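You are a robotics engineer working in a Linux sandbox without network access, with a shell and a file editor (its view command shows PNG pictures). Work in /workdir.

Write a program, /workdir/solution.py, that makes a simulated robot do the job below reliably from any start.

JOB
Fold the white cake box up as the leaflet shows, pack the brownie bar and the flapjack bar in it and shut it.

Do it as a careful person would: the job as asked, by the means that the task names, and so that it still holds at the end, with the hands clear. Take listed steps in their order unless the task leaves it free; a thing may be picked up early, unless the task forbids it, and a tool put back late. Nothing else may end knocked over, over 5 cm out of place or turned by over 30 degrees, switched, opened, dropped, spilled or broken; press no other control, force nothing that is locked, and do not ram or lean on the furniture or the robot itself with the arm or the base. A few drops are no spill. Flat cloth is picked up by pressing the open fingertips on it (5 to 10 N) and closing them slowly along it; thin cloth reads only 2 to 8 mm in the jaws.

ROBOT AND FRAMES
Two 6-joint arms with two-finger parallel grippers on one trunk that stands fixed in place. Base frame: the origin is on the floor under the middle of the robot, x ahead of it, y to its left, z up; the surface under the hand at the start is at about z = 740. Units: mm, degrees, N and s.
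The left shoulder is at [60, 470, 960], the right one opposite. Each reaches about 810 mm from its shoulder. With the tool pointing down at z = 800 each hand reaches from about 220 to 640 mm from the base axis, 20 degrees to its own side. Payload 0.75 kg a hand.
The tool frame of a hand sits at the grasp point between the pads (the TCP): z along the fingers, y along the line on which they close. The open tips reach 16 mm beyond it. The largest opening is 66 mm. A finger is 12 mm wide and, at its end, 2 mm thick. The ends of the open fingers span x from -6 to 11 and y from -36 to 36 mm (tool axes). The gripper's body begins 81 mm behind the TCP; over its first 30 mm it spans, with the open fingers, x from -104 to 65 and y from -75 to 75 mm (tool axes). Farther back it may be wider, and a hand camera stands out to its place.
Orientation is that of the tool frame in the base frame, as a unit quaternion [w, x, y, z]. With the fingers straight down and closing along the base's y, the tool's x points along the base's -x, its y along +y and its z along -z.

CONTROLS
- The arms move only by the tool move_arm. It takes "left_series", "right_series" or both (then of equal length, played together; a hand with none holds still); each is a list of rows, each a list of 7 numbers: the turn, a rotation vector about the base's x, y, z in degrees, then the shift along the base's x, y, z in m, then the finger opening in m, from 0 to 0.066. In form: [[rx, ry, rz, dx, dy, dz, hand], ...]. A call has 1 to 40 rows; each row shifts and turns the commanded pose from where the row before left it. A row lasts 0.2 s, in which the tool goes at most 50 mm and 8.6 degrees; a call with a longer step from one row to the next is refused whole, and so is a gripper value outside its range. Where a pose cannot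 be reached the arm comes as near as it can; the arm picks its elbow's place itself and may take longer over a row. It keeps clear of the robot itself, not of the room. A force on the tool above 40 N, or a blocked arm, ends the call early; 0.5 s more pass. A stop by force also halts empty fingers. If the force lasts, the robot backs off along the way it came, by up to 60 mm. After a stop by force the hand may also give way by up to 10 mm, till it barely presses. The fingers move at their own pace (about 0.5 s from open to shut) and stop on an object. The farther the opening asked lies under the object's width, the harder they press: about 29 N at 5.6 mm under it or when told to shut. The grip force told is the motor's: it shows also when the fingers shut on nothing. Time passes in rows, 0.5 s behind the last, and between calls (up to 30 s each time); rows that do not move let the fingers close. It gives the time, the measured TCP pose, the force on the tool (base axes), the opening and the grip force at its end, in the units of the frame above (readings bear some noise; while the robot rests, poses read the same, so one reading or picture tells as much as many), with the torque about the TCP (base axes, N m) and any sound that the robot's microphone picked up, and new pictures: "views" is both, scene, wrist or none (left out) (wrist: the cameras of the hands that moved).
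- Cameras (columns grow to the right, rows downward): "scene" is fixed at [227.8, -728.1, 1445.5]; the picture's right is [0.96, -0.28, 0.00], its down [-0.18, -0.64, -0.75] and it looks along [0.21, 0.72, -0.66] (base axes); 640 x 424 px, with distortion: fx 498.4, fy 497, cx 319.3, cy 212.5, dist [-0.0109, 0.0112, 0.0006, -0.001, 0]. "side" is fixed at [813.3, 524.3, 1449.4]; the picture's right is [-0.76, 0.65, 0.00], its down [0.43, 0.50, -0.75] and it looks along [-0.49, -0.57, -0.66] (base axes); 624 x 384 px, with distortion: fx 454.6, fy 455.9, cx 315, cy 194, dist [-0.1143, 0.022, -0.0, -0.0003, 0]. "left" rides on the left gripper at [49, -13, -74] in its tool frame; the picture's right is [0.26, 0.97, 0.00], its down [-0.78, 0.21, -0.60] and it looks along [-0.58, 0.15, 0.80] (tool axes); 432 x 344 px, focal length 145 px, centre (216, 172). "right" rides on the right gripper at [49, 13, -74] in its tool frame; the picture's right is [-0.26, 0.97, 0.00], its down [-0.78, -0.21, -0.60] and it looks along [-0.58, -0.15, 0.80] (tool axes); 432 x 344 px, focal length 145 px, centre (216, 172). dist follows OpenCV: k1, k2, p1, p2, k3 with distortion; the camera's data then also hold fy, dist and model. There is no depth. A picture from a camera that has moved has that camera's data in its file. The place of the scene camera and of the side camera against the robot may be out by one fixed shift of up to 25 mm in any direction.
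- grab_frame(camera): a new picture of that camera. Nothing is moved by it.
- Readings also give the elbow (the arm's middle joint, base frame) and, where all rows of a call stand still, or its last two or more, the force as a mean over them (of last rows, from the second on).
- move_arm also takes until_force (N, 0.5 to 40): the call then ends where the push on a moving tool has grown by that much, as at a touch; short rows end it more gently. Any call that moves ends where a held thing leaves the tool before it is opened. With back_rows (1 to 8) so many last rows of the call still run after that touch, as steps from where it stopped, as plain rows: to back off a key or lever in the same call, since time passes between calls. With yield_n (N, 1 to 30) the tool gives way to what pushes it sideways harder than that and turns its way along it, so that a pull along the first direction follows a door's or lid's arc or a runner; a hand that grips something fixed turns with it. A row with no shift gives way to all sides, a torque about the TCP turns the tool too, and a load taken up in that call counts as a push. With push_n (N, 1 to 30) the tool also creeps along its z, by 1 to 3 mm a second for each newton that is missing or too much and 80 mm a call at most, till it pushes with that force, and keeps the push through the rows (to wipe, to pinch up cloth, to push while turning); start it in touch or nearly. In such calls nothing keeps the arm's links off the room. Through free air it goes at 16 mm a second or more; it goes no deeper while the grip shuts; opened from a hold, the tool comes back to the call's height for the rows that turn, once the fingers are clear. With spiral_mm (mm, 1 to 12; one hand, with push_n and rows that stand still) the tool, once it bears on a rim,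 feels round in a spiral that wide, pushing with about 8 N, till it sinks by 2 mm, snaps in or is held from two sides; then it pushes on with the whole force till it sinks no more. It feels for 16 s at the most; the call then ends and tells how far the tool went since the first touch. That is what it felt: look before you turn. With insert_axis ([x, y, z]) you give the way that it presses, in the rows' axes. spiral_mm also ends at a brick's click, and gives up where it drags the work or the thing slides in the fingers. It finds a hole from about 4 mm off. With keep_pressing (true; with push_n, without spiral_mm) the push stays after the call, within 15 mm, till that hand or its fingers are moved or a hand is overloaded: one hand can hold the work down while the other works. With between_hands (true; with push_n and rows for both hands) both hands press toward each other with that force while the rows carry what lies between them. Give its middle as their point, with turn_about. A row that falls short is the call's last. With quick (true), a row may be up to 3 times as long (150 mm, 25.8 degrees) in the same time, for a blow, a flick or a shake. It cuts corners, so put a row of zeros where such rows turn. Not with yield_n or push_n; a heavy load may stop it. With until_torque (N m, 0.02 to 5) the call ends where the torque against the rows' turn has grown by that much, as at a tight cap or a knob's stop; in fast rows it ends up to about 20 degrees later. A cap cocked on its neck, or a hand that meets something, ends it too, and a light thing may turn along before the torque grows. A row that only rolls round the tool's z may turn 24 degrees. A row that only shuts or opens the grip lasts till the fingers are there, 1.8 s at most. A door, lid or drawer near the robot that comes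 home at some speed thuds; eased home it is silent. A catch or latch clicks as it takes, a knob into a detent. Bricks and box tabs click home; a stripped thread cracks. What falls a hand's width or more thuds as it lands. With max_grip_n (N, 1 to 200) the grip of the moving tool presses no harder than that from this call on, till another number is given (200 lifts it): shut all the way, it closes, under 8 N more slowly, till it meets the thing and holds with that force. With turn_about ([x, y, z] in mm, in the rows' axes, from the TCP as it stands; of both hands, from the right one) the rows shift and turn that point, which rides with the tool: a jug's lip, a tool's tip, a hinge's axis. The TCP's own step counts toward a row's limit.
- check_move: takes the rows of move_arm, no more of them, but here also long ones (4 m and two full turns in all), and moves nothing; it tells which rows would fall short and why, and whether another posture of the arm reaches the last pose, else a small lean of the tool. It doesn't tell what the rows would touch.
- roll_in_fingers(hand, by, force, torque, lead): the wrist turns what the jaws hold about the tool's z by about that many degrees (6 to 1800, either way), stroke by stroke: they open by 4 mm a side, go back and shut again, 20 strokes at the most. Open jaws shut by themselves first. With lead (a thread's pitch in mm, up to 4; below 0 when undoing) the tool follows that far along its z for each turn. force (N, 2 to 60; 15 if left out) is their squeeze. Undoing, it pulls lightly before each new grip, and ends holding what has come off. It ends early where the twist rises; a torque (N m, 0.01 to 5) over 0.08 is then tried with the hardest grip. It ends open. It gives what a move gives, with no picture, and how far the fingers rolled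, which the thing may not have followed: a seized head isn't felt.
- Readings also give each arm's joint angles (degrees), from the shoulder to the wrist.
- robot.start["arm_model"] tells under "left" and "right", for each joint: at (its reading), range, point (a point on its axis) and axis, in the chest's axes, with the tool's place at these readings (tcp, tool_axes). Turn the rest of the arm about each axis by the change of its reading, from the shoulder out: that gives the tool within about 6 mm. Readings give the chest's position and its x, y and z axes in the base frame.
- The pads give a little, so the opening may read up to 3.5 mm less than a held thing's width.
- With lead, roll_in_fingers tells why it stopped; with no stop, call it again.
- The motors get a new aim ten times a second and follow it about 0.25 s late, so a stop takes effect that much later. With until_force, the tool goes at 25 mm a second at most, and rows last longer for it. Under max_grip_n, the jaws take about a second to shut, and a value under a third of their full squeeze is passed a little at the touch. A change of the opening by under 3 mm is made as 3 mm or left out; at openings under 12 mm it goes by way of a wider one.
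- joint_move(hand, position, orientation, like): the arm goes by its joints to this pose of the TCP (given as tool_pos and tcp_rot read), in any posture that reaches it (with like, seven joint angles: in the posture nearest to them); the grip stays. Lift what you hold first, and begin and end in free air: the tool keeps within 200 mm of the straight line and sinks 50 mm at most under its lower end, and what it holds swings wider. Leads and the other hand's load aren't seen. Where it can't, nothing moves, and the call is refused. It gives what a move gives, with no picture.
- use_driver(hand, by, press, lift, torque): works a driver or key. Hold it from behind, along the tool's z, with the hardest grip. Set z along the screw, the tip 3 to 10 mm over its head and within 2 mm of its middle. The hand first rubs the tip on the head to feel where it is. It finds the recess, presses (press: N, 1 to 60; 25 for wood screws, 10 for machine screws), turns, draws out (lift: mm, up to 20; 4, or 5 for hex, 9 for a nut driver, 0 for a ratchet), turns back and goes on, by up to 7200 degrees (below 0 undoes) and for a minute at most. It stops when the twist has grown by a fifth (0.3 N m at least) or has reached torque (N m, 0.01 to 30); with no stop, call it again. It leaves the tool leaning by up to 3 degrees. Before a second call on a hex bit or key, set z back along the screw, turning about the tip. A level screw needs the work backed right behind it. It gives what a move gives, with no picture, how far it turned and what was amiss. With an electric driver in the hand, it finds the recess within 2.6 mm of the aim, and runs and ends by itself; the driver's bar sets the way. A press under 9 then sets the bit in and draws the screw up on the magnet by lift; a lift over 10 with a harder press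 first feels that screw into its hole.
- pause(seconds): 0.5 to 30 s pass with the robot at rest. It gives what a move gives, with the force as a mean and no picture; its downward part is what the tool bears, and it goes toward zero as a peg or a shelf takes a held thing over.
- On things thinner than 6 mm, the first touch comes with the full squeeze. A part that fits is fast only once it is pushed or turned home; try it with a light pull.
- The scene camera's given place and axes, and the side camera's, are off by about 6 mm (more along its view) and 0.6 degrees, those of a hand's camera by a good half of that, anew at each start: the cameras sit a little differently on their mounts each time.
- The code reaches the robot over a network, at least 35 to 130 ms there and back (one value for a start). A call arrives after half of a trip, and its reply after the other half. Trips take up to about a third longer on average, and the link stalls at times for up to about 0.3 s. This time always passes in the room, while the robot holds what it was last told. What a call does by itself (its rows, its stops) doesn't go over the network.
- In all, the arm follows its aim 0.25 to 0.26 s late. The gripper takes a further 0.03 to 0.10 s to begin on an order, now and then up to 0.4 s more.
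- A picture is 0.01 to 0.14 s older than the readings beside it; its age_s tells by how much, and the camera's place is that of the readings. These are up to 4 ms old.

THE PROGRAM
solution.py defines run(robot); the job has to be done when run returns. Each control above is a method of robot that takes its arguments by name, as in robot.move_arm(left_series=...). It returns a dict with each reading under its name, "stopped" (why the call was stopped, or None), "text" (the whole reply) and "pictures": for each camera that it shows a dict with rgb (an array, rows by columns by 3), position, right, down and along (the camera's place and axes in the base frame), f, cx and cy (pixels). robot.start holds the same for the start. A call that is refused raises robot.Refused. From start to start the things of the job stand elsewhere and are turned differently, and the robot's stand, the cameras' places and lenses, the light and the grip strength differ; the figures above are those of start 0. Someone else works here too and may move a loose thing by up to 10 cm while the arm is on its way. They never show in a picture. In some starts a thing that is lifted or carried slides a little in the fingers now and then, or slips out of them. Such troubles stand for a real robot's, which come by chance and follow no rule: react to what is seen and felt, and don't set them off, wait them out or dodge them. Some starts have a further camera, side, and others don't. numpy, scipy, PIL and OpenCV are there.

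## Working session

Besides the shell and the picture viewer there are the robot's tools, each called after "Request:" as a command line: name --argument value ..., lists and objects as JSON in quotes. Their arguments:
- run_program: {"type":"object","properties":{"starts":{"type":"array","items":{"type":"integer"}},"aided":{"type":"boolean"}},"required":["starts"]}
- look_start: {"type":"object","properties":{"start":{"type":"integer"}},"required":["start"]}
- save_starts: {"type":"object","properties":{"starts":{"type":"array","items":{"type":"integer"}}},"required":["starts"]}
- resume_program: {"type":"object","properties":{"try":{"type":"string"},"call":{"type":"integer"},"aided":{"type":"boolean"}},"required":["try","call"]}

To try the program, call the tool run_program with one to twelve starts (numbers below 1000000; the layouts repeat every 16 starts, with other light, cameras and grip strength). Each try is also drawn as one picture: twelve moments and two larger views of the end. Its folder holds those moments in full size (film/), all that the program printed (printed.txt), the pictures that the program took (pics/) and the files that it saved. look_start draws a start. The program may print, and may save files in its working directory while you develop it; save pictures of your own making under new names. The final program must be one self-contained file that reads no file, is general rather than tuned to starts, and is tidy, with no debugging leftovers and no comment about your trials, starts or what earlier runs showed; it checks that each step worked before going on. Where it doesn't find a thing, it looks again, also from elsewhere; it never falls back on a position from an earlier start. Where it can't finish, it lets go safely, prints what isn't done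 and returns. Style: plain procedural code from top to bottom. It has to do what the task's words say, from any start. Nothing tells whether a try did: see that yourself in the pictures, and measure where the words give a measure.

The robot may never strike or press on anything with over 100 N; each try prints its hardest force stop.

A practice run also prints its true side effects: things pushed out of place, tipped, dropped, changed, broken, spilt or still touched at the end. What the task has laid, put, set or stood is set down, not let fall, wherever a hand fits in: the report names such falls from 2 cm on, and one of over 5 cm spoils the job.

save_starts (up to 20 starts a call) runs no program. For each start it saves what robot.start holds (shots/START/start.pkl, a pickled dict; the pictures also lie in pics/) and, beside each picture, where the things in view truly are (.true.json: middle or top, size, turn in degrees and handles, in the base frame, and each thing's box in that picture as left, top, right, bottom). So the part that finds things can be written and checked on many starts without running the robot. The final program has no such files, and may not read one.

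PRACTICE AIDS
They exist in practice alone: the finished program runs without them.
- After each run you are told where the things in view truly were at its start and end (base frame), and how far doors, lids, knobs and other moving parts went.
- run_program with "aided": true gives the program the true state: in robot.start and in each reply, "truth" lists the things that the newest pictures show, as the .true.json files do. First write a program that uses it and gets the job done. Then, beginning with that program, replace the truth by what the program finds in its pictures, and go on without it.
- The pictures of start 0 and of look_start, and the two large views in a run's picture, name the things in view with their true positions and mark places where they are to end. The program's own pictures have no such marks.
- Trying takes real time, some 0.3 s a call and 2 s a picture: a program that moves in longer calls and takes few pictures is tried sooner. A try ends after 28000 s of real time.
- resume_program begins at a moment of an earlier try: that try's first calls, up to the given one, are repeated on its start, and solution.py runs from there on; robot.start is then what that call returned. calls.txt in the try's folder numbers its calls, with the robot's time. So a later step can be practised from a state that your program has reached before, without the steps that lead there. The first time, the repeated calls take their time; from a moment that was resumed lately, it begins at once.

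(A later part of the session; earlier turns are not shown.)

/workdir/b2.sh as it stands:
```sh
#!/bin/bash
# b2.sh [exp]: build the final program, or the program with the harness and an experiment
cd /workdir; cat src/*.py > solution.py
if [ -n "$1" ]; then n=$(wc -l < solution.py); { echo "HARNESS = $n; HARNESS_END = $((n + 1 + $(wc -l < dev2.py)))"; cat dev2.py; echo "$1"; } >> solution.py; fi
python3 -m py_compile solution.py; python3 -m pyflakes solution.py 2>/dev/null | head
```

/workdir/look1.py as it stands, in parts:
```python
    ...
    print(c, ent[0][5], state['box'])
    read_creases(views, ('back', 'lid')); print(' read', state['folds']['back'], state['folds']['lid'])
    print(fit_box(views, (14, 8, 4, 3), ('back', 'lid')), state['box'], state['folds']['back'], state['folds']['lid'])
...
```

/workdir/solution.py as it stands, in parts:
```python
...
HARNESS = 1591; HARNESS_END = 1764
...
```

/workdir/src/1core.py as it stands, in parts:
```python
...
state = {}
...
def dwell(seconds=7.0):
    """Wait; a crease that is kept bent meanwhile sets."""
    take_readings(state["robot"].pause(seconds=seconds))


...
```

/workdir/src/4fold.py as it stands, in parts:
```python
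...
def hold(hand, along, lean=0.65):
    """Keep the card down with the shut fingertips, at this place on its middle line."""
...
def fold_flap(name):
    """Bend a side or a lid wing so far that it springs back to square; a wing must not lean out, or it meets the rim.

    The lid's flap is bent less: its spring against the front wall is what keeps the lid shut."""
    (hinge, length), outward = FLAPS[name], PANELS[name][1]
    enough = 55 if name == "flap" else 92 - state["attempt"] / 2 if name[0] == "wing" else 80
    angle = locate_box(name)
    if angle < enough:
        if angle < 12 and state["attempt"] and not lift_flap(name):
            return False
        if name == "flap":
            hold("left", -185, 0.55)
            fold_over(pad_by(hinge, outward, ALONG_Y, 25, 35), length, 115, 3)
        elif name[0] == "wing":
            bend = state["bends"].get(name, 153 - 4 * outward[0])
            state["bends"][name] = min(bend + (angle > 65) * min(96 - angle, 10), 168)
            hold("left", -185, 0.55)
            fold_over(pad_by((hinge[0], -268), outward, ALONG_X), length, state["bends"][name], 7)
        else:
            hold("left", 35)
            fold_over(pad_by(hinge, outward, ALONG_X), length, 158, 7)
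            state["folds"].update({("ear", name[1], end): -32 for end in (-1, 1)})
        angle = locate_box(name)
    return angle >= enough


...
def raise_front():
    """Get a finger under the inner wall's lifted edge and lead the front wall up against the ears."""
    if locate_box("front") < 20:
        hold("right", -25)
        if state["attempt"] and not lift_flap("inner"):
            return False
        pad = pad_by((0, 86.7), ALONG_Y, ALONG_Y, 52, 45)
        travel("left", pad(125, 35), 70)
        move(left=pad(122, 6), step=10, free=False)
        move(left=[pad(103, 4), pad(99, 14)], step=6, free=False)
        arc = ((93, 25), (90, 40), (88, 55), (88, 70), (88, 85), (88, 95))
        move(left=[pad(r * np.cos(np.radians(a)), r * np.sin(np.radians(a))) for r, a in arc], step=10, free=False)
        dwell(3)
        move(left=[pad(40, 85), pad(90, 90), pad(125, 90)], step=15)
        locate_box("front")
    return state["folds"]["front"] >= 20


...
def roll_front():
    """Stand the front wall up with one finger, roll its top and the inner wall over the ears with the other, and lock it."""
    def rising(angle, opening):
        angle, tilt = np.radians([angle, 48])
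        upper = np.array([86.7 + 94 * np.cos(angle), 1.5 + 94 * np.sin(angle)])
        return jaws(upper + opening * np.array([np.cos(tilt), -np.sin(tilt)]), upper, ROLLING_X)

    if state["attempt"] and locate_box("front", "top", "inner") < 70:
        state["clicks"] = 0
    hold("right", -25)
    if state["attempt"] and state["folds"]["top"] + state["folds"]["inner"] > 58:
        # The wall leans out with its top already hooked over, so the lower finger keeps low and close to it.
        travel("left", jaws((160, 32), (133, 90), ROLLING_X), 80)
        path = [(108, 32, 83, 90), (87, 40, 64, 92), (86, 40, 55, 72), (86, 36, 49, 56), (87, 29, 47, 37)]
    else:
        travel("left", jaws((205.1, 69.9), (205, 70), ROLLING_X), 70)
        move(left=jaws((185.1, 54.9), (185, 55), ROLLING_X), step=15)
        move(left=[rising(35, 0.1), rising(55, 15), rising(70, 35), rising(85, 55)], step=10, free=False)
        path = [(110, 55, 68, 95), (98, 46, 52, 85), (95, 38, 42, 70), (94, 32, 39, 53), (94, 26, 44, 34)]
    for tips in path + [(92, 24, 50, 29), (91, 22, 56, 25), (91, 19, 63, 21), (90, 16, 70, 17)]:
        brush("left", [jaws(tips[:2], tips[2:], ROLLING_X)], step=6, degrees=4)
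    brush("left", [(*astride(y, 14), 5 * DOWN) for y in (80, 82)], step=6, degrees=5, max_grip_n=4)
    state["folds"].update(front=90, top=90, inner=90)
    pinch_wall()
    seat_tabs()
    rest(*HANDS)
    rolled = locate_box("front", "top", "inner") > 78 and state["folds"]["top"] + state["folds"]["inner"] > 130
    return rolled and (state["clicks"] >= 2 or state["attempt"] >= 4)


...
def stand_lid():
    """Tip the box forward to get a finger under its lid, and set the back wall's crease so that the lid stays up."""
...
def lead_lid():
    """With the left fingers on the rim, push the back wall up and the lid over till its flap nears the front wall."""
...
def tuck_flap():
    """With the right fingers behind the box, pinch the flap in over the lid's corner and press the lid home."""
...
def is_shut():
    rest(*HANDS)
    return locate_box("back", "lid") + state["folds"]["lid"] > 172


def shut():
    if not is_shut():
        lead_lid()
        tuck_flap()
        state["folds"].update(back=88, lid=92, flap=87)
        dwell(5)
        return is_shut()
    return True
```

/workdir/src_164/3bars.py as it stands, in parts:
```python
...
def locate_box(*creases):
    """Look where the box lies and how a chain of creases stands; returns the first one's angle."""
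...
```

```bash
cd /workdir; sed -e "s/('back', 'lid')/('front',)/g" -e "s/state\['folds'\]\['back'\], state\['folds'\]\['lid'\]/state['folds']['front']/g" look1.py > look2.py; python3 look2.py 173_start244 15 312; grep -h "raise_front\|FW " runs/17[03]_start*/out.txt | grep located | cut -c1-120 | awk '{for(i=1;i<=NF;i++) if($i=="FW") printf "%s ", $(i+1)}'
```

```text
312 raise_front:1211>locate_box:820>look:787 [393.9531593  -18.77195461  -2.40618427]
 read 30
[152  10   7] [394.39662993 -17.9705583   -2.50628505] 30.790744058278705
  scene [[0.708339]
 [0.      ]]
  left [[0.13165495]
 [0.03225806]]
  right [[0.16449561]
 [0.        ]]
-1/-0 46/45 88/90  1/0 46/43 84/90 -0/-0 42/45 82/90 0/0 45/45 85/90 1/0 48/42 85/90 2/-0 45/42 87/90 -0/-0 49/44 86/90 -0/-0 49/45 85/90 -0/-0 49/45 86/90 -0/-0 45/45 85/90 1/-0 46/44 85/90 -1/-0 46/46 86/90 31/-0 5/0 6/0 6/1 6/0 6/0 6/0 5/0 6/0 6/0 7/0 6/0 1/-0 47/44 86/90 -0/-0 42/45 83/90 0/-0 49/44 85/90 
```

View /workdir/v/a.png

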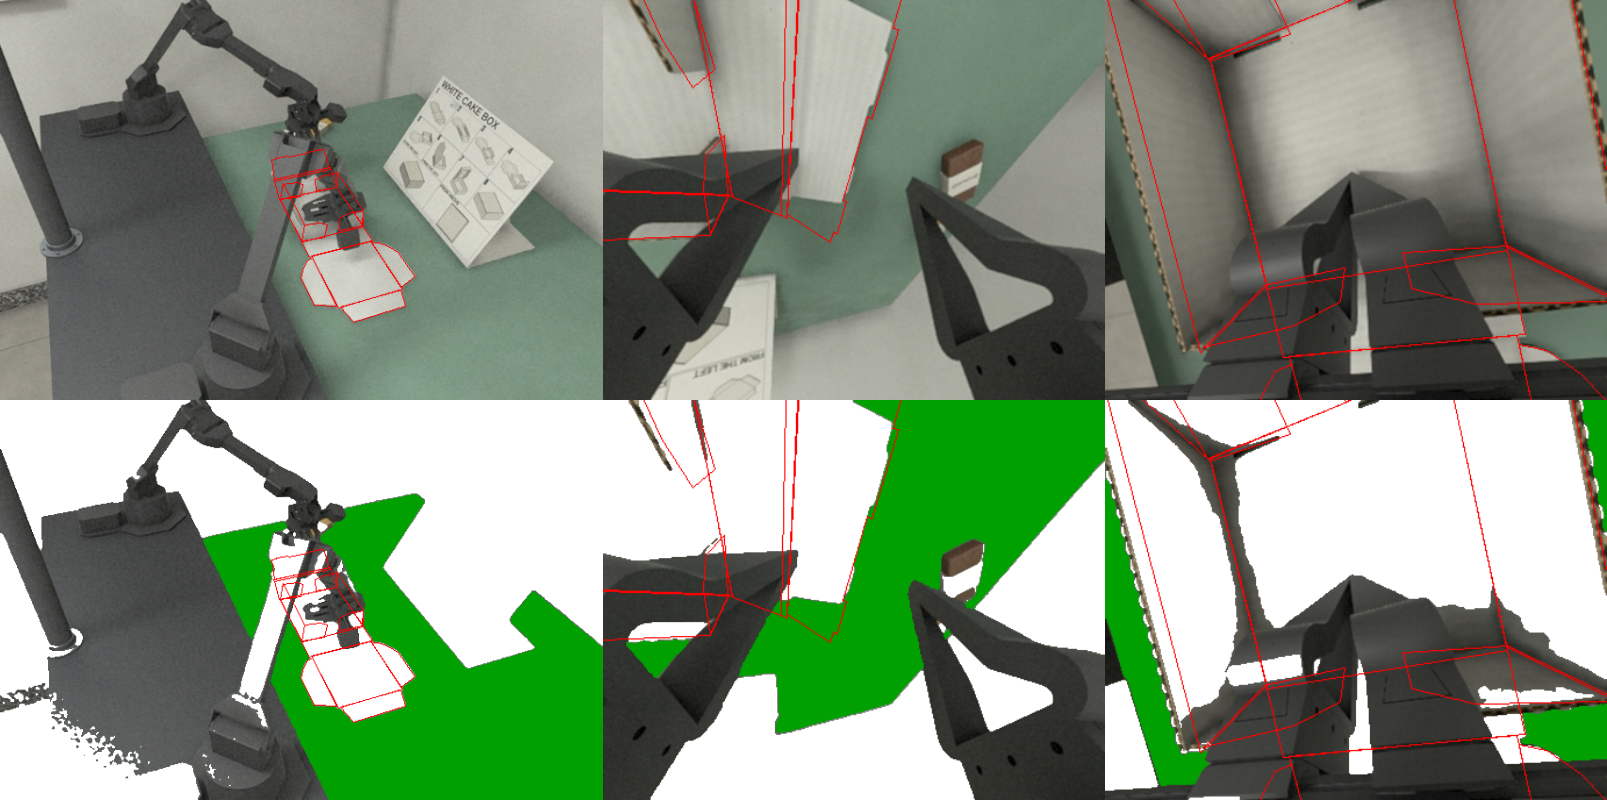

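```bash
cd /workdir; for f in runs/1[4-7]?_start*/out.txt; do awk '/^STEP 25 /{on=1; next} /^STEP 26 /{on=0} on && /located/ && /BW [0-9-]*\//{for(i=1;i<=NF;i++) if($i=="BW"){printf "%s ", $(i+1)}}' $f; awk '/^STEP 28 /{on=1; next} /^STEP 29 /{on=0} on && /located/ && /BW [0-9-]*\//{for(i=1;i<=NF;i++) if($i=="BW"){printf "| %s ", $(i+1)}}' $f; echo " $(dirname $f | cut -c6-)"; done | grep / | tail -45
```

```text
1/-0 48/-0 | 43/41 | 86/41  150_start182
2/0 39/0 | 40/41 | 91/41  150_start183
2/0 48/0 | 48/42 | 89/42  150_start196
2/-0 47/-0 | 46/41 | 86/41  150_start197
0/0 42/0 | 37/39 | 87/39  150_start198
0/0 49/0 | 51/42 | 89/42  150_start199
1/0 46/0 | 46/42 | 89/42  159_start200
2/0 50/0 | 48/41 | 86/88  159_start201
1/-0 48/-0 | 48/42 | 88/42  159_start202
1/0 36/0 | 36/41 | 89/41  159_start203
1/0 44/0 | 37/42 | 88/42  159_start204
1/0 46/0 | 42/41 | 87/41  159_start205
2/0 47/0 | 48/42 | 88/42  159_start206
2/-0 42/-0 | 42/42 | 88/42  159_start207
-0/0 46/0 | 47/42 | 88/42  159_start208
3/1 44/1 | 44/40 | 90/40  159_start209
2/0 49/0 | 48/41 | 92/41  159_start210
1/0 49/0 | 49/41 | 89/41  159_start211
2/0 49/0 | 49/41 | 88/88  163_start212
2/-0 46/-0 | 46/41 | 86/41  163_start213
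0/0 45/0 | 41/42 | 88/42  163_start214
1/-0 38/-0 | 48/42 | 88/42  163_start215
1/0 46/0 | 46/42 | 87/42  163_start216
2/-0 49/-0 | 49/41 | 89/41  163_start217
2/-0 39/-0 | 42/41 | 88/88  163_start218
0/0 40/0 | 45/42 | 90/88  163_start219
2/0 48/0 | 47/41 | 88/41  163_start220
2/-0 43/-0 | 48/42 | 90/42  163_start221
1/0 48/0 | 48/42 | 86/42  163_start222
2/-0 48/-0 | 48/41 | 88/41  163_start223
0/0 40/0 | 41/41 | 89/41  170_start1035
2/0 48/0 | 42/39 | 87/39  170_start230
2/-0 49/-0 | 50/41 | 87/88  170_start235
2/-0 42/-0  171_start1030
1/-0 47/-0 | 47/41 | 89/41  173_start236
3/1 44/1 | 48/42 | 87/88  173_start237
2/0 45/0 | 45/41 | 87/41  173_start238
0/0 48/0 | 48/41 | 89/88  173_start239
1/0 44/0 | 44/41 | 88/41  173_start240
2/-0 40/-0 | 49/41 | 88/41  173_start241
2/0 49/0 | 49/42 | 89/42  173_start242
2/1 46/1 | 47/42 | 89/42  173_start243
1/0 47/0 | 46/40 | 90/88  173_start245
0/0 49/0 | 48/41 | 86/41  173_start246
1/0 48/0 | 48/42 | 89/42  173_start247
```

```bash
cd /workdir; cp -r src src_173; python3 - <<'E'
p='src/4fold.py'; s=open(p).read()
def rep(a,b):
    global s
    assert s.count(a)==1,(a,s.count(a)); s=s.replace(a,b)
rep('''    if locate_box("front") < 20:
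        hold("right", -25)''','''    if locate_box("front") < 20 or not state["attempt"]:
        hold("right", -25)''')
rep('''    if angle < enough:
        if angle < 12''','''    if angle < enough or not state["attempt"]:
        if angle < 12''')
rep('''state["bends"][name] = min(bend + (angle > 65) * min(96 - angle, 10), 168)''','''state["bends"][name] = min(bend + (angle > 65) * np.clip(96 - angle, 0, 10), 168)''')
rep('''        state["clicks"] = 0
    hold("right", -25)
''','''        state["clicks"] = 0
        if state["folds"]["front"] < 20 and not raise_front():
            return False
    hold("right", -25)
''')
rep('''    if not is_shut():
        lead_lid()
        tuck_flap()
        state["folds"].update(back=88, lid=92, flap=87)
        dwell(5)
        return is_shut()
    return True
''','''    """Lead the lid over, tuck its flap in, and see whether it stays down."""
    if is_shut() and state["attempt"]:
        return True
    if state["folds"]["back"] < 15 and not stand_lid():
        return False
    lead_lid()
    tuck_flap()
    state["folds"].update(back=88, lid=92, flap=87)
    dwell(5)
    return is_shut()
''')
open(p,'w').write(s)
E
./b2.sh "def run(robot): go(robot, ('173_start244', 16), last=17)"; grep -n "^31[0-9]" runs/173_start244/calls.txt | head -12
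```

```text
310:310 624.6 s grab_frame
311:311 624.7 s grab_frame
312:312 624.8 s grab_frame
313:313 625.0 s grab_frame
314:314 629.0 s move_arm
315:315 630.2 s move_arm
316:316 633.0 s move_arm
317:317 634.7 s move_arm
318:318 636.1 s move_arm
319:319 637.5 s move_arm
```

Request:
resume_program --try "173_start244" --call 313 --aided true

```text
start 244: the program ran to its end; ended at 891 s after 162 calls; force stops 1, the hardest at 40 N; side effects: none; picture: runs/174_start244/film.png
truly, at the start (base frame, mm): white cake box middle [449.0, -41.0, 741.0], turned 150.0 degrees; brownie bar middle [270.0, 239.0, 749.0], turned -120.0 degrees; white cake box inside top [449.0, -42.0, 743.0], turned 150.0 degrees; flapjack bar middle [476.0, 199.0, 749.0], turned 111.0 degrees; white cake box right front ear middle [412.0, 111.0, 741.0], turned to -0.0 degrees (shut 90.0, open 0.0); white cake box right back ear middle [300.0, -84.0, 741.0], turned to 0.0 degrees (shut 90.0, open 0.0); white cake box back wall middle [393.0, -139.0, 741.0], turned to -0.0 degrees (shut 90.0, open 0.0); white cake box right side middle [356.0, 13.0, 741.0], turned to -0.0 degrees (shut 90.0, open 0.0); white cake box inner wall middle [535.0, 109.0, 741.0], turned to -0.0 degrees (shut 90.0, open 0.0); white cake box wall top middle [521.0, 84.0, 741.0], turned to -0.0 degrees (shut 90.0, open 0.0); white cake box right lid wing middle [253.0, -187.0, 741.0], turned to 0.0 degrees (shut 90.0, open 0.0); white cake box front wall middle [506.0, 58.0, 741.0], turned to -0.0 degrees (shut 90.0, open 0.0); white cake box lid middle [339.0, -232.0, 741.0], turned to 0.0 degrees (shut 90.0, open 0.0); white cake box left back ear middle [487.0, -192.0, 741.0],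 turned to 0.0 degrees (shut 90.0, open 0.0); white cake box left side middle [543.0, -94.0, 741.0], turned to -0.0 degrees (shut 90.0, open 0.0); white cake box left lid wing middle [422.0, -284.0, 741.0], turned to 0.0 degrees (shut 90.0, open 0.0)
truly, at the end (base frame, mm): white cake box middle [393.0, 3.0, 742.0], turned -176.0 degrees; brownie bar middle [446.0, 340.0, 749.0], turned -55.0 degrees; white cake box inside top [393.0, 1.0, 743.0], turned -176.0 degrees; flapjack bar middle [556.0, 354.0, 749.0], turned 121.0 degrees; white cake box lid flap middle [418.0, -321.0, 742.0], turned to 0.3 degrees (shut 90.0, open 0.0); white cake box right lid wing middle [313.0, -228.0, 742.0], turned to 0.1 degrees (shut 90.0, open 0.0); white cake box lid middle [410.0, -218.0, 741.0], turned to 0.0 degrees (shut 90.0, open 0.0); white cake box left lid wing middle [508.0, -214.0, 742.0], turned to 0.3 degrees (shut 90.0, open 0.0); white cake box wall top middle [387.0, 86.0, 795.0], turned to 88.4 degrees (shut 90.0, open 0.0); white cake box front wall middle [387.0, 90.0, 768.0], turned to 89.5 degrees (shut 90.0, open 0.0); white cake box right front ear middle [335.0, 82.0, 768.0], turned to 89.6 degrees (shut 90.0, open 0.0); white cake box right back ear middle [347.0, -86.0, 768.0], turned to 84.7 degrees (shut 90.0, open 0.0); white cake box inner wall middle [387.0, 83.0, 769.0], turned to 90.8 degrees (shut 90.0, open 0.0); white cake box back wall middle [402.0, -110.0, 742.0], turned to -0.0 degrees (shut 90.0, open 0.0); white cake box left front ear middle [439.0, 90.0, 768.0], turned to 89.6 degrees (shut 90.0, open 0.0); white cake box left back ear middle [452.0, -78.0, 768.0], turned to 85.1 degrees (shut 90.0, open 0.0)
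truly, parts that move: white cake box right front ear turns from 90 (shut) to 0 (open) degrees: -0 at the start, -46 to 149.1 on the way, 89.6 at the end; white cake box right back ear turns from 90 (shut) to 0 (open) degrees: 0 at the start, -46 to 157.9 on the way, 84.7 at the end; white cake box back wall turns from 90 (shut) to 0 (open) degrees: -0 at the start, -1.3 to 1 on the way, -0 at the end; white cake box right side turns from 90 (shut) to 0 (open) degrees: -0 at the start, -0 to 151.2 on the way, 89.2 at the end; white cake box inner wall turns from 90 (shut) to 0 (open) degrees: -0 at the start, -0 to 124.6 on the way, 90.8 at the end; white cake box wall top turns from 90 (shut) to 0 (open) degrees: -0 at the start, -0 to 89.6 on the way, 88.4 at the end; white cake box right lid wing turns from 90 (shut) to 0 (open) degrees: 0 at the start, 0 to 0.1 on the way, 0.1 at the end; white cake box front wall turns from 90 (shut) to 0 (open) degrees: -0 at the start, -0.1 to 90.8 on the way, 89.5 at the end
```

```bash
cd /workdir; cut -c1-190 runs/174_start244/out.txt; diff src/4fold.py src_173/4fold.py
```

```text
  #327 grip pinch_wall:1235 1.90 32.70
  PRINT Cut short in logged: the inner wall doesn't lie against the front wall
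  #330 grip back_off:1564 1.90 32.80
  STOP 331 back_off:1565 stopped in row 7 (left hand): the force on the tool passed its limit at 40 N (the readings are  [ 11. -10.   1.] [2. 3. 1.]
  PRINT Backing off: stopped in row 7 (left hand): the force on the tool passed its limit at 40 N (the readings are from after the 
  #340 grip back_off:1564 0.00 23.70
  SEARCH [394.4 -18.   -2.5] -> [386.4 -14.    2.3]
  RETRY roll_front 1
  #348 located [385.2 -14.8   2.7] dbox [ 3.8 -3.2  0.3] bare 0.000 FW 5/0 WT 1/1 IW 1/14 | RFE=88 LFE=86 RBE=87 LBE=86 IW=14
  #351 located [385.2 -14.8   2.7] dbox [ 3.8 -3.2  0.3] bare 0.000 FW 5/0 | 
  #355 located [385.2 -14.7   2.6] dbox [ 3.8 -3.3  0.4] bare 0.000 | RS=88 LS=78
  #365 located [385.3 -14.2   2.8] dbox [ 4.7 -1.8 -0.8] bare 0.000 | 
  LIFT IW True [4 w-2 g7][2 w-6 g8] 
  #381 located [385.3 -13.2   2.6] dbox [ 4.7 -3.8 -0.6] bare 0.006 FW 48/41 | LFE=89 FW=41 WT=4 IW=22
  #395 grip pinch_wall:1235 19.50 27.20
  #399 grip pinch_wall:1235 12.60 32.70
  TEXT 409 ["right hand out of reach, approached as far as the arm can: row 3 (row 3: the arm would meet the robot's body; short by 3.0 mm and 0.0 degrees)"]
  PRINT Cut short in logged: a row was out of reach
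  #414 grip back_off:1564 0.00 26.10
  TEXT 415 ["right hand out of reach, approached as far as the arm can: row 2 (row 2: the arm would meet the robot's body; short by 11.0 mm and 0.0 degrees)"]
  PRINT Backing off: a row was out of reach
  #420 grip back_off:1564 0.00 25.40
  SEARCH [385.3 -13.2   2.6] -> [385.3   2.8   5. ]
  RETRY roll_front 2
  #432 located [385.7   5.2   4.6] dbox [ 5.3 -3.2 -0.6] bare 0.002 FW 49/52 WT 29/35 IW 90/72 | FW=52 WT=35 IW=72
  #436 located [385.8   5.3   4.6] dbox [ 5.2 -3.3 -0.6] bare 0.000 | LS=88
  #453 grip pinch_wall:1235 8.20 30.90
  HEARD 464 click, click roll_front:1307>seat_tabs:1270>grip:298
  #464 grip seat_tabs:1270 9.20 4.60
  #474 located [388.4   6.5   4.6] dbox [ 4.6 -3.5 -0.6] bare 0.007 FW 84/90 WT 85/88 IW 89/91 | RFE=90 RBE=85 FW=90 WT=88 IW=91
STEP 17 roll_front ok call 475 t=890 cpu=6 peak 28 l roll_front:1306>pinch_wall:1236 | 
END RS=88 LS=88 RFE=90 LFE=90 RBE=85 LBE=85 FW=90 WT=88 IW=91 BW=-0 LID=0 RW=0 LW=0 LF=0 [ 76. 332.   9.] [187. 339.   9.]
114c114
<     if angle < enough or not state["attempt"]:
---
>     if angle < enough:
122c122
<             state["bends"][name] = min(bend + (angle > 65) * np.clip(96 - angle, 0, 10), 168)
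---
>             state["bends"][name] = min(bend + (angle > 65) * min(96 - angle, 10), 168)
180c180
<     if locate_box("front") < 20 or not state["attempt"]:
---
>     if locate_box("front") < 20:
259,260d258
<         if state["folds"]["front"] < 20 and not raise_front():
<             return False
494,503c492,498
<     """Lead the lid over, tuck its flap in, and see whether it stays down."""
<     if is_shut() and state["attempt"]:
<         return True
<     if state["folds"]["back"] < 15 and not stand_lid():
<         return False
<     lead_lid()
<     tuck_flap()
<     state["folds"].update(back=88, lid=92, flap=87)
<     dwell(5)
<     return is_shut()
---
>     if not is_shut():
>         lead_lid()
>         tuck_flap()
>         state["folds"].update(back=88, lid=92, flap=87)
>         dwell(5)
>         return is_shut()
>     return True
```

```bash
cd /workdir; ./b2.sh; awk 'length>125' solution.py | wc -l; grep -c "HARNESS\|pickle\|open(" solution.py; tail -12 solution.py; cp solution.py final_175.py; rm -rf src_175; cp -r src src_175; cat endview.py
```

```text
0
0
                find_box_again()
    return False


def run(robot):
    set_up(robot)
    for index, (_, steps) in enumerate(JOB):
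        if not all(carry_out(*step) for step in steps):
            back_off()
            print("Not done: " + ", ".join(part for part, _ in JOB[index:]) + ".")
            return
    print("The box is folded, packed and shut.")
import sys, glob, os, re, json, numpy as np, cv2
tiles=[]
for d in sorted(glob.glob(f'runs/{sys.argv[1]}_*')):
    pics=sorted(glob.glob(d+'/pics/*.png'), key=lambda p:int(os.path.basename(p).split('_')[0]))
    num=lambda p:int(os.path.basename(p).split('_')[0])
    have={(num(p), p.split('_')[-1][:-4]):p for p in pics}
    lone=[p for p in pics if p.endswith('_left.png') and not any((num(p)+k,c) in have for k in (-1,0,1) for c in ('scene','right'))]
    a=cv2.imread(lone[-1]); a=cv2.resize(a[20:260,80:360],(280,240))
    last=[p for p in pics if p.endswith('_scene.png')][-1]; j=json.load(open(last[:-4]+'.json')) if os.path.exists(last[:-4]+'.json') else None
    b=cv2.imread(last); v=np.array([395,108,770.])-j['position']; u=np.array([v@j['right'],v@j['down']])/(v@j['along'])*j['f']+[j['cx'],j['cy']]
    b=cv2.resize(cv2.getRectSubPix(b,(110,110),tuple(map(float,u))),(240,240),interpolation=cv2.INTER_CUBIC)
    t=np.hstack([a,b]); t=np.clip(t*(230/np.percentile(t,99)),0,255).astype(np.uint8); cv2.putText(t,d.split('start')[1],(4,18),0,0.6,(0,255,255),2); tiles.append(t)
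while len(tiles)%3: tiles.append(tiles[0]*0)
cv2.imwrite('v/end.png',np.vstack([np.hstack(tiles[i:i+3]) for i in range(0,len(tiles),3)]))
```

Request:
run_program --starts '[1036,1037,1038,1039,1040,1041,1042,1043,1044,1045,1046,1047]'

```text
start 1036: the program ran to its end; ended at 1313 s after 637 calls; force stops 0; side effects: none; picture: runs/175_start1036/film.png
truly, at the start (base frame, mm): white cake box middle [343.0, -166.0, 741.0], turned 160.0 degrees; brownie bar middle [322.0, 100.0, 749.0], turned -9.0 degrees; white cake box inside top [343.0, -167.0, 743.0], turned 160.0 degrees; flapjack bar middle [525.0, 177.0, 749.0], turned 114.0 degrees; white cake box left side middle [445.0, -203.0, 741.0], turned to -0.0 degrees (shut 90.0, open 0.0); white cake box back wall middle [304.0, -272.0, 741.0], turned to -0.0 degrees (shut 90.0, open 0.0); white cake box left back ear middle [406.0, -308.0, 741.0], turned to 0.0 degrees (shut 90.0, open 0.0); white cake box front wall middle [382.0, -59.0, 741.0], turned to -0.0 degrees (shut 90.0, open 0.0); white cake box right side middle [241.0, -129.0, 741.0], turned to -0.0 degrees (shut 90.0, open 0.0); white cake box left front ear middle [483.0, -97.0, 741.0], turned to -0.0 degrees (shut 90.0, open 0.0); white cake box right front ear middle [280.0, -23.0, 741.0], turned to -0.0 degrees (shut 90.0, open 0.0); white cake box wall top middle [392.0, -31.0, 741.0], turned to -0.0 degrees (shut 90.0, open 0.0); white cake box right back ear middle [203.0, -234.0, 741.0], turned to 0.0 degrees (shut 90.0, open 0.0); white cake box inner wall middle [402.0, -3.0, 741.0], turned to -0.0 degrees (shut 90.0, open 0.0); white cake box lid middle [267.0, -373.0, 741.0], turned to 0.0 degrees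 (shut 90.0, open 0.0); white cake box left lid wing middle [358.0, -410.0, 741.0], turned to 0.0 degrees (shut 90.0, open 0.0)
truly, at the end (base frame, mm): white cake box middle [398.0, 107.0, 741.0], turned 180.0 degrees; brownie bar middle [399.0, 125.0, 752.0], turned 90.0 degrees; white cake box inside top [398.0, 105.0, 743.0], turned 180.0 degrees; flapjack bar middle [397.0, 63.0, 752.0], turned 90.0 degrees; white cake box wall top middle [398.0, 190.0, 794.0], turned to 92.1 degrees (shut 90.0, open 0.0); white cake box right front ear middle [346.0, 190.0, 768.0], turned to 89.6 degrees (shut 90.0, open 0.0); white cake box front wall middle [398.0, 193.0, 768.0], turned to 89.5 degrees (shut 90.0, open 0.0); white cake box lid flap middle [398.0, 182.0, 774.0], turned to 88.0 degrees (shut 90.0, open 0.0); white cake box inner wall middle [398.0, 186.0, 768.0], turned to 87.1 degrees (shut 90.0, open 0.0); white cake box left front ear middle [449.0, 190.0, 767.0], turned to 89.6 degrees (shut 90.0, open 0.0); white cake box lid middle [398.0, 100.0, 795.0], turned to 91.7 degrees (shut 90.0, open 0.0); white cake box right lid wing middle [323.0, 103.0, 775.0], turned to 95.5 degrees (shut 90.0, open 0.0); white cake box right side middle [317.0, 107.0, 768.0], turned to 90.6 degrees (shut 90.0, open 0.0); white cake box left lid wing middle [472.0, 103.0, 775.0], turned to 96.7 degrees (shut 90.0, open 0.0); white cake box left side middle [479.0, 107.0, 768.0], turned to 91.3 degrees (shut 90.0, open 0.0); white cake box right back ear middle [346.0, 25.0, 768.0], turned to 92.2 degrees (shut 90.0, open 0.0)
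truly, parts that move: white cake box left side turns from 90 (shut) to 0 (open) degrees: -0 at the start, -0 to 157.1 on the way, 91.3 at the end; white cake box back wall turns from 90 (shut) to 0 (open) degrees: -0 at the start, -1 to 90.6 on the way, 87.8 at the end; white cake box left back ear turns from 90 (shut) to 0 (open) degrees: 0 at the start, -65.9 to 159 on the way, 92.8 at the end; white cake box front wall turns from 90 (shut) to 0 (open) degrees: -0 at the start, -0.1 to 90.5 on the way, 89.5 at the end; white cake box right side turns from 90 (shut) to 0 (open) degrees: -0 at the start, -0 to 154.9 on the way, 90.6 at the end; white cake box left front ear turns from 90 (shut) to 0 (open) degrees: -0 at the start, -65.9 to 150.6 on the way, 89.6 at the end; white cake box right front ear turns from 90 (shut) to 0 (open) degrees: -0 at the start, -59.1 to 149.8 on the way, 89.6 at the end; white cake box wall top turns from 90 (shut) to 0 (open) degrees: -0 at the start, -0 to 95 on the way, 92.1 at the end
The box is folded, packed and shut.

start 1037: the program ran to its end; ended at 1174 s after 582 calls; force stops 0; side effects: none; picture: runs/175_start1037/film.png
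truly, at the start (base frame, mm): white cake box middle [364.0, -102.0, 742.0], turned 156.0 degrees; brownie bar middle [355.0, 180.0, 749.0], turned 138.0 degrees; white cake box inside top [363.0, -104.0, 743.0], turned 156.0 degrees; flapjack bar middle [493.0, 163.0, 749.0], turned 89.0 degrees; white cake box back wall middle [318.0, -206.0, 742.0], turned to -0.0 degrees (shut 90.0, open 0.0); white cake box right side middle [264.0, -59.0, 742.0], turned to 0.0 degrees (shut 90.0, open 0.0); white cake box right back ear middle [220.0, -162.0, 742.0], turned to 0.0 degrees (shut 90.0, open 0.0); white cake box left side middle [463.0, -146.0, 742.0], turned to -0.0 degrees (shut 90.0, open 0.0); white cake box left back ear middle [418.0, -249.0, 742.0], turned to 0.0 degrees (shut 90.0, open 0.0); white cake box front wall middle [409.0, 2.0, 742.0], turned to -0.0 degrees (shut 90.0, open 0.0); white cake box lid middle [275.0, -305.0, 741.0], turned to 0.0 degrees (shut 90.0, open 0.0); white cake box right front ear middle [310.0, 44.0, 742.0], turned to -0.0 degrees (shut 90.0, open 0.0); white cake box wall top middle [421.0, 29.0, 742.0], turned to 0.0 degrees (shut 90.0, open 0.0); white cake box right lid wing middle [184.0, -269.0, 742.0], turned to 0.0 degrees (shut 90.0, open 0.0); white cake box inner wall middle [433.0, 56.0, 742.0], turned to 0.0 degrees (shut 90.0, open 0.0); white cake box left front ear middle [508.0, -42.0, 742.0], turned to 0.0 degrees (shut 90.0, open 0.0)
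truly, at the end (base frame, mm): white cake box middle [392.0, 111.0, 741.0], turned 179.0 degrees; flapjack bar middle [389.0, 66.0, 752.0], turned 88.0 degrees; white cake box wall top middle [394.0, 194.0, 794.0], turned to 90.8 degrees (shut 90.0, open 0.0); white cake box right front ear middle [342.0, 195.0, 768.0], turned to 89.6 degrees (shut 90.0, open 0.0); white cake box front wall middle [394.0, 198.0, 768.0], turned to 89.5 degrees (shut 90.0, open 0.0); white cake box inner wall middle [394.0, 191.0, 768.0], turned to 88.4 degrees (shut 90.0, open 0.0); white cake box lid flap middle [394.0, 186.0, 766.0], turned to 85.3 degrees (shut 90.0, open 0.0); white cake box left front ear middle [446.0, 193.0, 767.0], turned to 89.6 degrees (shut 90.0, open 0.0); white cake box lid middle [392.0, 104.0, 791.0], turned to 94.5 degrees (shut 90.0, open 0.0); white cake box right side middle [311.0, 113.0, 768.0], turned to 90.8 degrees (shut 90.0, open 0.0); white cake box right lid wing middle [317.0, 108.0, 770.0], turned to 94.0 degrees (shut 90.0, open 0.0); white cake box left lid wing middle [466.0, 105.0, 771.0], turned to 97.4 degrees (shut 90.0, open 0.0); white cake box left side middle [473.0, 109.0, 768.0], turned to 91.4 degrees (shut 90.0, open 0.0); white cake box right back ear middle [339.0, 29.0, 768.0], turned to 90.6 degrees (shut 90.0, open 0.0); white cake box back wall middle [390.0, 23.0, 768.0], turned to 87.8 degrees (shut 90.0, open 0.0); white cake box left back ear middle [442.0, 27.0, 767.0], turned to 90.5 degrees (shut 90.0, open 0.0)
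truly, parts that move: white cake box back wall turns from 90 (shut) to 0 (open) degrees: -0 at the start, -1.7 to 90.6 on the way, 87.8 at the end; white cake box right side turns from 90 (shut) to 0 (open) degrees: 0 at the start, 0 to 158.6 on the way, 90.8 at the end; white cake box right back ear turns from 90 (shut) to 0 (open) degrees: 0 at the start, -70.8 to 158.6 on the way, 90.6 at the end; white cake box left side turns from 90 (shut) to 0 (open) degrees: -0 at the start, -0 to 158.2 on the way, 91.4 at the end; white cake box left back ear turns from 90 (shut) to 0 (open) degrees: 0 at the start, -69.5 to 159.3 on the way, 90.5 at the end; white cake box front wall turns from 90 (shut) to 0 (open) degrees: -0 at the start, -0.1 to 90.6 on the way, 89.5 at the end; white cake box lid turns from 90 (shut) to 0 (open) degrees: 0 at the start, -0.8 to 94.5 on the way, 94.5 at the end; white cake box right front ear turns from 90 (shut) to 0 (open) degrees: -0 at the start, -70.8 to 148.8 on the way, 89.6 at the end
The box is folded, packed and shut.

start 1038: the program ran to its end; ended at 1188 s after 603 calls; force stops 0; side effects: none; picture: runs/175_start1038/film.png
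truly, at the start (base frame, mm): white cake box middle [395.0, -107.0, 741.0], turned 160.0 degrees; brownie bar middle [366.0, 159.0, 749.0], turned 84.0 degrees; white cake box inside top [395.0, -108.0, 743.0], turned 160.0 degrees; flapjack bar middle [521.0, 205.0, 749.0], turned -58.0 degrees; white cake box right side middle [294.0, -69.0, 741.0], turned to -0.0 degrees (shut 90.0, open 0.0); white cake box back wall middle [356.0, -213.0, 741.0], turned to -0.0 degrees (shut 90.0, open 0.0); white cake box right back ear middle [255.0, -175.0, 741.0], turned to 0.0 degrees (shut 90.0, open 0.0); white cake box front wall middle [435.0, 0.0, 741.0], turned to -0.0 degrees (shut 90.0, open 0.0); white cake box right front ear middle [333.0, 36.0, 741.0], turned to -0.0 degrees (shut 90.0, open 0.0); white cake box left side middle [497.0, -144.0, 741.0], turned to -0.0 degrees (shut 90.0, open 0.0); white cake box wall top middle [445.0, 28.0, 741.0], turned to -0.0 degrees (shut 90.0, open 0.0); white cake box left back ear middle [458.0, -250.0, 741.0], turned to 0.0 degrees (shut 90.0, open 0.0); white cake box inner wall middle [455.0, 55.0, 741.0], turned to -0.0 degrees (shut 90.0, open 0.0); white cake box left front ear middle [536.0, -39.0, 741.0], turned to -0.0 degrees (shut 90.0, open 0.0); white cake box lid middle [319.0, -314.0, 741.0], turned to 0.0 degrees (shut 90.0, open 0.0); white cake box right lid wing middle [226.0, -283.0, 741.0], turned to 0.0 degrees (shut 90.0, open 0.0)
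truly, at the end (base frame, mm): white cake box middle [402.0, 121.0, 741.0], turned 178.0 degrees; flapjack bar middle [401.0, 81.0, 752.0], turned -93.0 degrees; white cake box wall top middle [406.0, 205.0, 794.0], turned to 93.7 degrees (shut 90.0, open 0.0); white cake box front wall middle [406.0, 208.0, 768.0], turned to 89.5 degrees (shut 90.0, open 0.0); white cake box inner wall middle [406.0, 201.0, 768.0], turned to 85.5 degrees (shut 90.0, open 0.0); white cake box lid flap middle [405.0, 196.0, 772.0], turned to 87.4 degrees (shut 90.0, open 0.0); white cake box left front ear middle [457.0, 202.0, 767.0], turned to 89.6 degrees (shut 90.0, open 0.0); white cake box right lid wing middle [328.0, 120.0, 774.0], turned to 96.9 degrees (shut 90.0, open 0.0); white cake box right side middle [321.0, 124.0, 768.0], turned to 89.9 degrees (shut 90.0, open 0.0); white cake box lid middle [402.0, 114.0, 794.0], turned to 92.3 degrees (shut 90.0, open 0.0); white cake box left lid wing middle [477.0, 115.0, 774.0], turned to 96.6 degrees (shut 90.0, open 0.0); white cake box left side middle [483.0, 118.0, 768.0], turned to 91.2 degrees (shut 90.0, open 0.0); white cake box right back ear middle [347.0, 41.0, 768.0], turned to 91.3 degrees (shut 90.0, open 0.0); white cake box back wall middle [399.0, 34.0, 768.0], turned to 87.8 degrees (shut 90.0, open 0.0); white cake box left back ear middle [451.0, 37.0, 767.0], turned to 92.0 degrees (shut 90.0, open 0.0); leaflet middle [711.0, -267.0, 873.0], turned -83.0 degrees
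truly, parts that move: white cake box right side turns from 90 (shut) to 0 (open) degrees: -0 at the start, -0 to 154.8 on the way, 89.9 at the end; white cake box back wall turns from 90 (shut) to 0 (open) degrees: -0 at the start, -1.7 to 90.6 on the way, 87.8 at the end; white cake box right back ear turns from 90 (shut) to 0 (open) degrees: 0 at the start, -58.5 to 158.7 on the way, 91.3 at the end; white cake box front wall turns from 90 (shut) to 0 (open) degrees: -0 at the start, -0.1 to 90.5 on the way, 89.5 at the end; white cake box right front ear turns from 90 (shut) to 0 (open) degrees: -0 at the start, -58.6 to 149.2 on the way, 89.6 at the end; white cake box left side turns from 90 (shut) to 0 (open) degrees: -0 at the start, -0 to 159 on the way, 91.2 at the end; white cake box wall top turns from 90 (shut) to 0 (open) degrees: -0 at the start, -0 to 97.5 on the way, 93.7 at the end; white cake box left back ear turns from 90 (shut) to 0 (open) degrees: 0 at the start, -72 to 157.8 on the way, 92 at the end
The box is folded, packed and shut.

start 1039: the program ran to its end; ended at 1184 s after 568 calls; force stops 0; side effects: none; picture: runs/175_start1039/film.png
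truly, at the start (base frame, mm): white cake box middle [448.0, -91.0, 741.0], turned -178.0 degrees; brownie bar middle [321.0, 173.0, 749.0], turned -9.0 degrees; white cake box inside top [448.0, -93.0, 743.0], turned -178.0 degrees; flapjack bar middle [585.0, 151.0, 749.0], turned -30.0 degrees; white cake box inner wall middle [442.0, 81.0, 741.0], turned to -0.0 degrees (shut 90.0, open 0.0); white cake box wall top middle [443.0, 52.0, 741.0], turned to -0.0 degrees (shut 90.0, open 0.0); white cake box right side middle [340.0, -95.0, 741.0], turned to -0.0 degrees (shut 90.0, open 0.0); white cake box front wall middle [444.0, 22.0, 741.0], turned to -0.0 degrees (shut 90.0, open 0.0); white cake box right back ear middle [344.0, -208.0, 741.0], turned to 0.0 degrees (shut 90.0, open 0.0); white cake box right front ear middle [336.0, 17.0, 741.0], turned to -0.0 degrees (shut 90.0, open 0.0); white cake box back wall middle [452.0, -205.0, 741.0], turned to -0.0 degrees (shut 90.0, open 0.0); white cake box left front ear middle [552.0, 25.0, 741.0], turned to -0.0 degrees (shut 90.0, open 0.0); white cake box right lid wing middle [359.0, -319.0, 741.0], turned to 0.0 degrees (shut 90.0, open 0.0); white cake box lid middle [456.0, -313.0, 741.0], turned to 0.0 degrees (shut 90.0, open 0.0); white cake box left side middle [556.0, -88.0, 741.0], turned to -0.0 degrees (shut 90.0, open 0.0); white cake box left back ear middle [560.0, -200.0, 741.0], turned to 0.0 degrees (shut 90.0, open 0.0)
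truly, at the end (base frame, mm): white cake box middle [390.0, 111.0, 741.0], turned -180.0 degrees; brownie bar middle [388.0, 134.0, 752.0], turned 91.0 degrees; white cake box inside top [390.0, 110.0, 743.0], turned -180.0 degrees; flapjack bar middle [390.0, 71.0, 752.0], turned 90.0 degrees; white cake box wall top middle [389.0, 195.0, 795.0], turned to 89.7 degrees (shut 90.0, open 0.0); white cake box right front ear middle [338.0, 194.0, 768.0], turned to 89.6 degrees (shut 90.0, open 0.0); white cake box front wall middle [389.0, 198.0, 768.0], turned to 89.5 degrees (shut 90.0, open 0.0); white cake box inner wall middle [389.0, 191.0, 768.0], turned to 89.6 degrees (shut 90.0, open 0.0); white cake box lid flap middle [389.0, 187.0, 771.0], turned to 87.1 degrees (shut 90.0, open 0.0); white cake box left front ear middle [441.0, 195.0, 767.0], turned to 89.6 degrees (shut 90.0, open 0.0); white cake box lid middle [390.0, 104.0, 794.0], turned to 92.7 degrees (shut 90.0, open 0.0); white cake box right lid wing middle [315.0, 107.0, 773.0], turned to 96.6 degrees (shut 90.0, open 0.0); white cake box right side middle [309.0, 111.0, 768.0], turned to 91.0 degrees (shut 90.0, open 0.0); white cake box left lid wing middle [465.0, 108.0, 773.0], turned to 94.4 degrees (shut 90.0, open 0.0); white cake box left side middle [471.0, 112.0, 768.0], turned to 91.4 degrees (shut 90.0, open 0.0); white cake box right back ear middle [339.0, 29.0, 768.0], turned to 92.1 degrees (shut 90.0, open 0.0)
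truly, parts that move: white cake box inner wall turns from 90 (shut) to 0 (open) degrees: -0 at the start, -0 to 133.5 on the way, 89.6 at the end; white cake box wall top turns from 90 (shut) to 0 (open) degrees: -0 at the start, -0.1 to 95 on the way, 89.7 at the end; white cake box right side turns from 90 (shut) to 0 (open) degrees: -0 at the start, -0 to 156.8 on the way, 91 at the end; white cake box front wall turns from 90 (shut) to 0 (open) degrees: -0 at the start, -0.1 to 90.6 on the way, 89.5 at the end; white cake box right back ear turns from 90 (shut) to 0 (open) degrees: 0 at the start, -65 to 156.4 on the way, 92.1 at the end; white cake box right front ear turns from 90 (shut) to 0 (open) degrees: -0 at the start, -65.1 to 149.8 on the way, 89.6 at the end; white cake box back wall turns from 90 (shut) to 0 (open) degrees: -0 at the start, -1.7 to 90.6 on the way, 87.9 at the end; white cake box left front ear turns from 90 (shut) to 0 (open) degrees: -0 at the start, -61.9 to 151.7 on the way, 89.6 at the end
The box is folded, packed and shut.

start 1040: the program ran to its end; ended at 1166 s after 582 calls; force stops 1, the hardest at 40 N; side effects: none; picture: runs/175_start1040/film.png
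truly, at the start (base frame, mm): white cake box middle [415.0, -59.0, 741.0], turned -161.0 degrees; brownie bar middle [340.0, 301.0, 749.0], turned -92.0 degrees; white cake box inside top [415.0, -60.0, 743.0], turned -161.0 degrees; flapjack bar middle [527.0, 154.0, 749.0], turned -102.0 degrees; white cake box right side middle [312.0, -94.0, 741.0], turned to -0.0 degrees (shut 90.0, open 0.0); white cake box right back ear middle [349.0, -200.0, 741.0], turned to 0.0 degrees (shut 90.0, open 0.0); white cake box back wall middle [452.0, -166.0, 741.0], turned to -0.0 degrees (shut 90.0, open 0.0); white cake box inner wall middle [358.0, 105.0, 741.0], turned to -0.0 degrees (shut 90.0, open 0.0); white cake box right front ear middle [276.0, 13.0, 741.0], turned to -0.0 degrees (shut 90.0, open 0.0); white cake box wall top middle [368.0, 77.0, 741.0], turned to -0.0 degrees (shut 90.0, open 0.0); white cake box left front ear middle [480.0, 83.0, 741.0], turned to -0.0 degrees (shut 90.0, open 0.0); white cake box front wall middle [378.0, 49.0, 741.0], turned to -0.0 degrees (shut 90.0, open 0.0); white cake box right lid wing middle [396.0, -303.0, 741.0], turned to 0.0 degrees (shut 90.0, open 0.0); white cake box left side middle [517.0, -23.0, 741.0], turned to -0.0 degrees (shut 90.0, open 0.0); white cake box lid middle [487.0, -268.0, 741.0], turned to 0.0 degrees (shut 90.0, open 0.0); white cake box left back ear middle [553.0, -130.0, 741.0], turned to 0.0 degrees (shut 90.0, open 0.0)
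truly, at the end (base frame, mm): white cake box middle [399.0, 105.0, 741.0], turned 178.0 degrees; brownie bar middle [402.0, 125.0, 752.0], turned -93.0 degrees; white cake box inside top [399.0, 104.0, 743.0], turned 178.0 degrees; flapjack bar middle [397.0, 62.0, 752.0], turned -93.0 degrees; white cake box wall top middle [402.0, 189.0, 795.0], turned to 90.0 degrees (shut 90.0, open 0.0); white cake box right front ear middle [350.0, 191.0, 768.0], turned to 89.6 degrees (shut 90.0, open 0.0); white cake box front wall middle [402.0, 192.0, 768.0], turned to 89.5 degrees (shut 90.0, open 0.0); white cake box inner wall middle [402.0, 185.0, 768.0], turned to 90.5 degrees (shut 90.0, open 0.0); white cake box lid flap middle [402.0, 181.0, 770.0], turned to 85.3 degrees (shut 90.0, open 0.0); white cake box left front ear middle [454.0, 186.0, 767.0], turned to 89.6 degrees (shut 90.0, open 0.0); white cake box lid middle [398.0, 98.0, 793.0], turned to 93.2 degrees (shut 90.0, open 0.0); white cake box right side middle [317.0, 109.0, 768.0], turned to 89.7 degrees (shut 90.0, open 0.0); white cake box right lid wing middle [324.0, 104.0, 773.0], turned to 96.8 degrees (shut 90.0, open 0.0); white cake box left lid wing middle [472.0, 98.0, 773.0], turned to 100.0 degrees (shut 90.0, open 0.0); white cake box left side middle [480.0, 102.0, 768.0], turned to 91.0 degrees (shut 90.0, open 0.0); white cake box right back ear middle [343.0, 24.0, 768.0], turned to 89.8 degrees (shut 90.0, open 0.0)
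truly, parts that move: white cake box right side turns from 90 (shut) to 0 (open) degrees: -0 at the start, -0 to 150.4 on the way, 89.7 at the end; white cake box right back ear turns from 90 (shut) to 0 (open) degrees: 0 at the start, -43 to 158.5 on the way, 89.8 at the end; white cake box back wall turns from 90 (shut) to 0 (open) degrees: -0 at the start, -0.6 to 90.6 on the way, 87.7 at the end; white cake box inner wall turns from 90 (shut) to 0 (open) degrees: -0 at the start, -0 to 132.5 on the way, 90.5 at the end; white cake box right front ear turns from 90 (shut) to 0 (open) degrees: -0 at the start, -43 to 148.9 on the way, 89.6 at the end; white cake box wall top turns from 90 (shut) to 0 (open) degrees: -0 at the start, -0.1 to 94 on the way, 90 at the end; white cake box left front ear turns from 90 (shut) to 0 (open) degrees: -0 at the start, -54.7 to 149.4 on the way, 89.6 at the end; white cake box front wall turns from 90 (shut) to 0 (open) degrees: -0 at the start, -0.1 to 90.6 on the way, 89.5 at the end
Cut short in lift_flap: stopped in row 4 (left hand): the held thing left the tool; the commanded pose is now the measured one
The box is folded, packed and shut.

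start 1041: the program ran to its end; ended at 1270 s after 674 calls; force stops 1, the hardest at 42 N; side effects: none; picture: runs/175_start1041/film.png
truly, at the start (base frame, mm): white cake box middle [371.0, -75.0, 741.0], turned -154.0 degrees; brownie bar middle [486.0, 333.0, 749.0], turned 47.0 degrees; white cake box inside top [372.0, -77.0, 743.0], turned -154.0 degrees; flapjack bar middle [413.0, 185.0, 749.0], turned 79.0 degrees; white cake box right side middle [274.0, -122.0, 741.0], turned to -0.0 degrees (shut 90.0, open 0.0); white cake box back wall middle [420.0, -177.0, 741.0], turned to -0.0 degrees (shut 90.0, open 0.0); white cake box front wall middle [322.0, 27.0, 741.0], turned to -0.0 degrees (shut 90.0, open 0.0); white cake box right back ear middle [323.0, -224.0, 741.0], turned to 0.0 degrees (shut 90.0, open 0.0); white cake box left front ear middle [419.0, 73.0, 741.0], turned to -0.0 degrees (shut 90.0, open 0.0); white cake box right front ear middle [225.0, -21.0, 741.0], turned to -0.0 degrees (shut 90.0, open 0.0); white cake box left side middle [468.0, -28.0, 741.0], turned to -0.0 degrees (shut 90.0, open 0.0); white cake box wall top middle [309.0, 53.0, 741.0], turned to -0.0 degrees (shut 90.0, open 0.0); white cake box inner wall middle [296.0, 80.0, 741.0], turned to -0.0 degrees (shut 90.0, open 0.0); white cake box left back ear middle [517.0, -130.0, 741.0], turned to 0.0 degrees (shut 90.0, open 0.0); white cake box lid middle [467.0, -275.0, 741.0], turned to 0.0 degrees (shut 90.0, open 0.0); white cake box right lid wing middle [381.0, -320.0, 741.0], turned to 0.0 degrees (shut 90.0, open 0.0)
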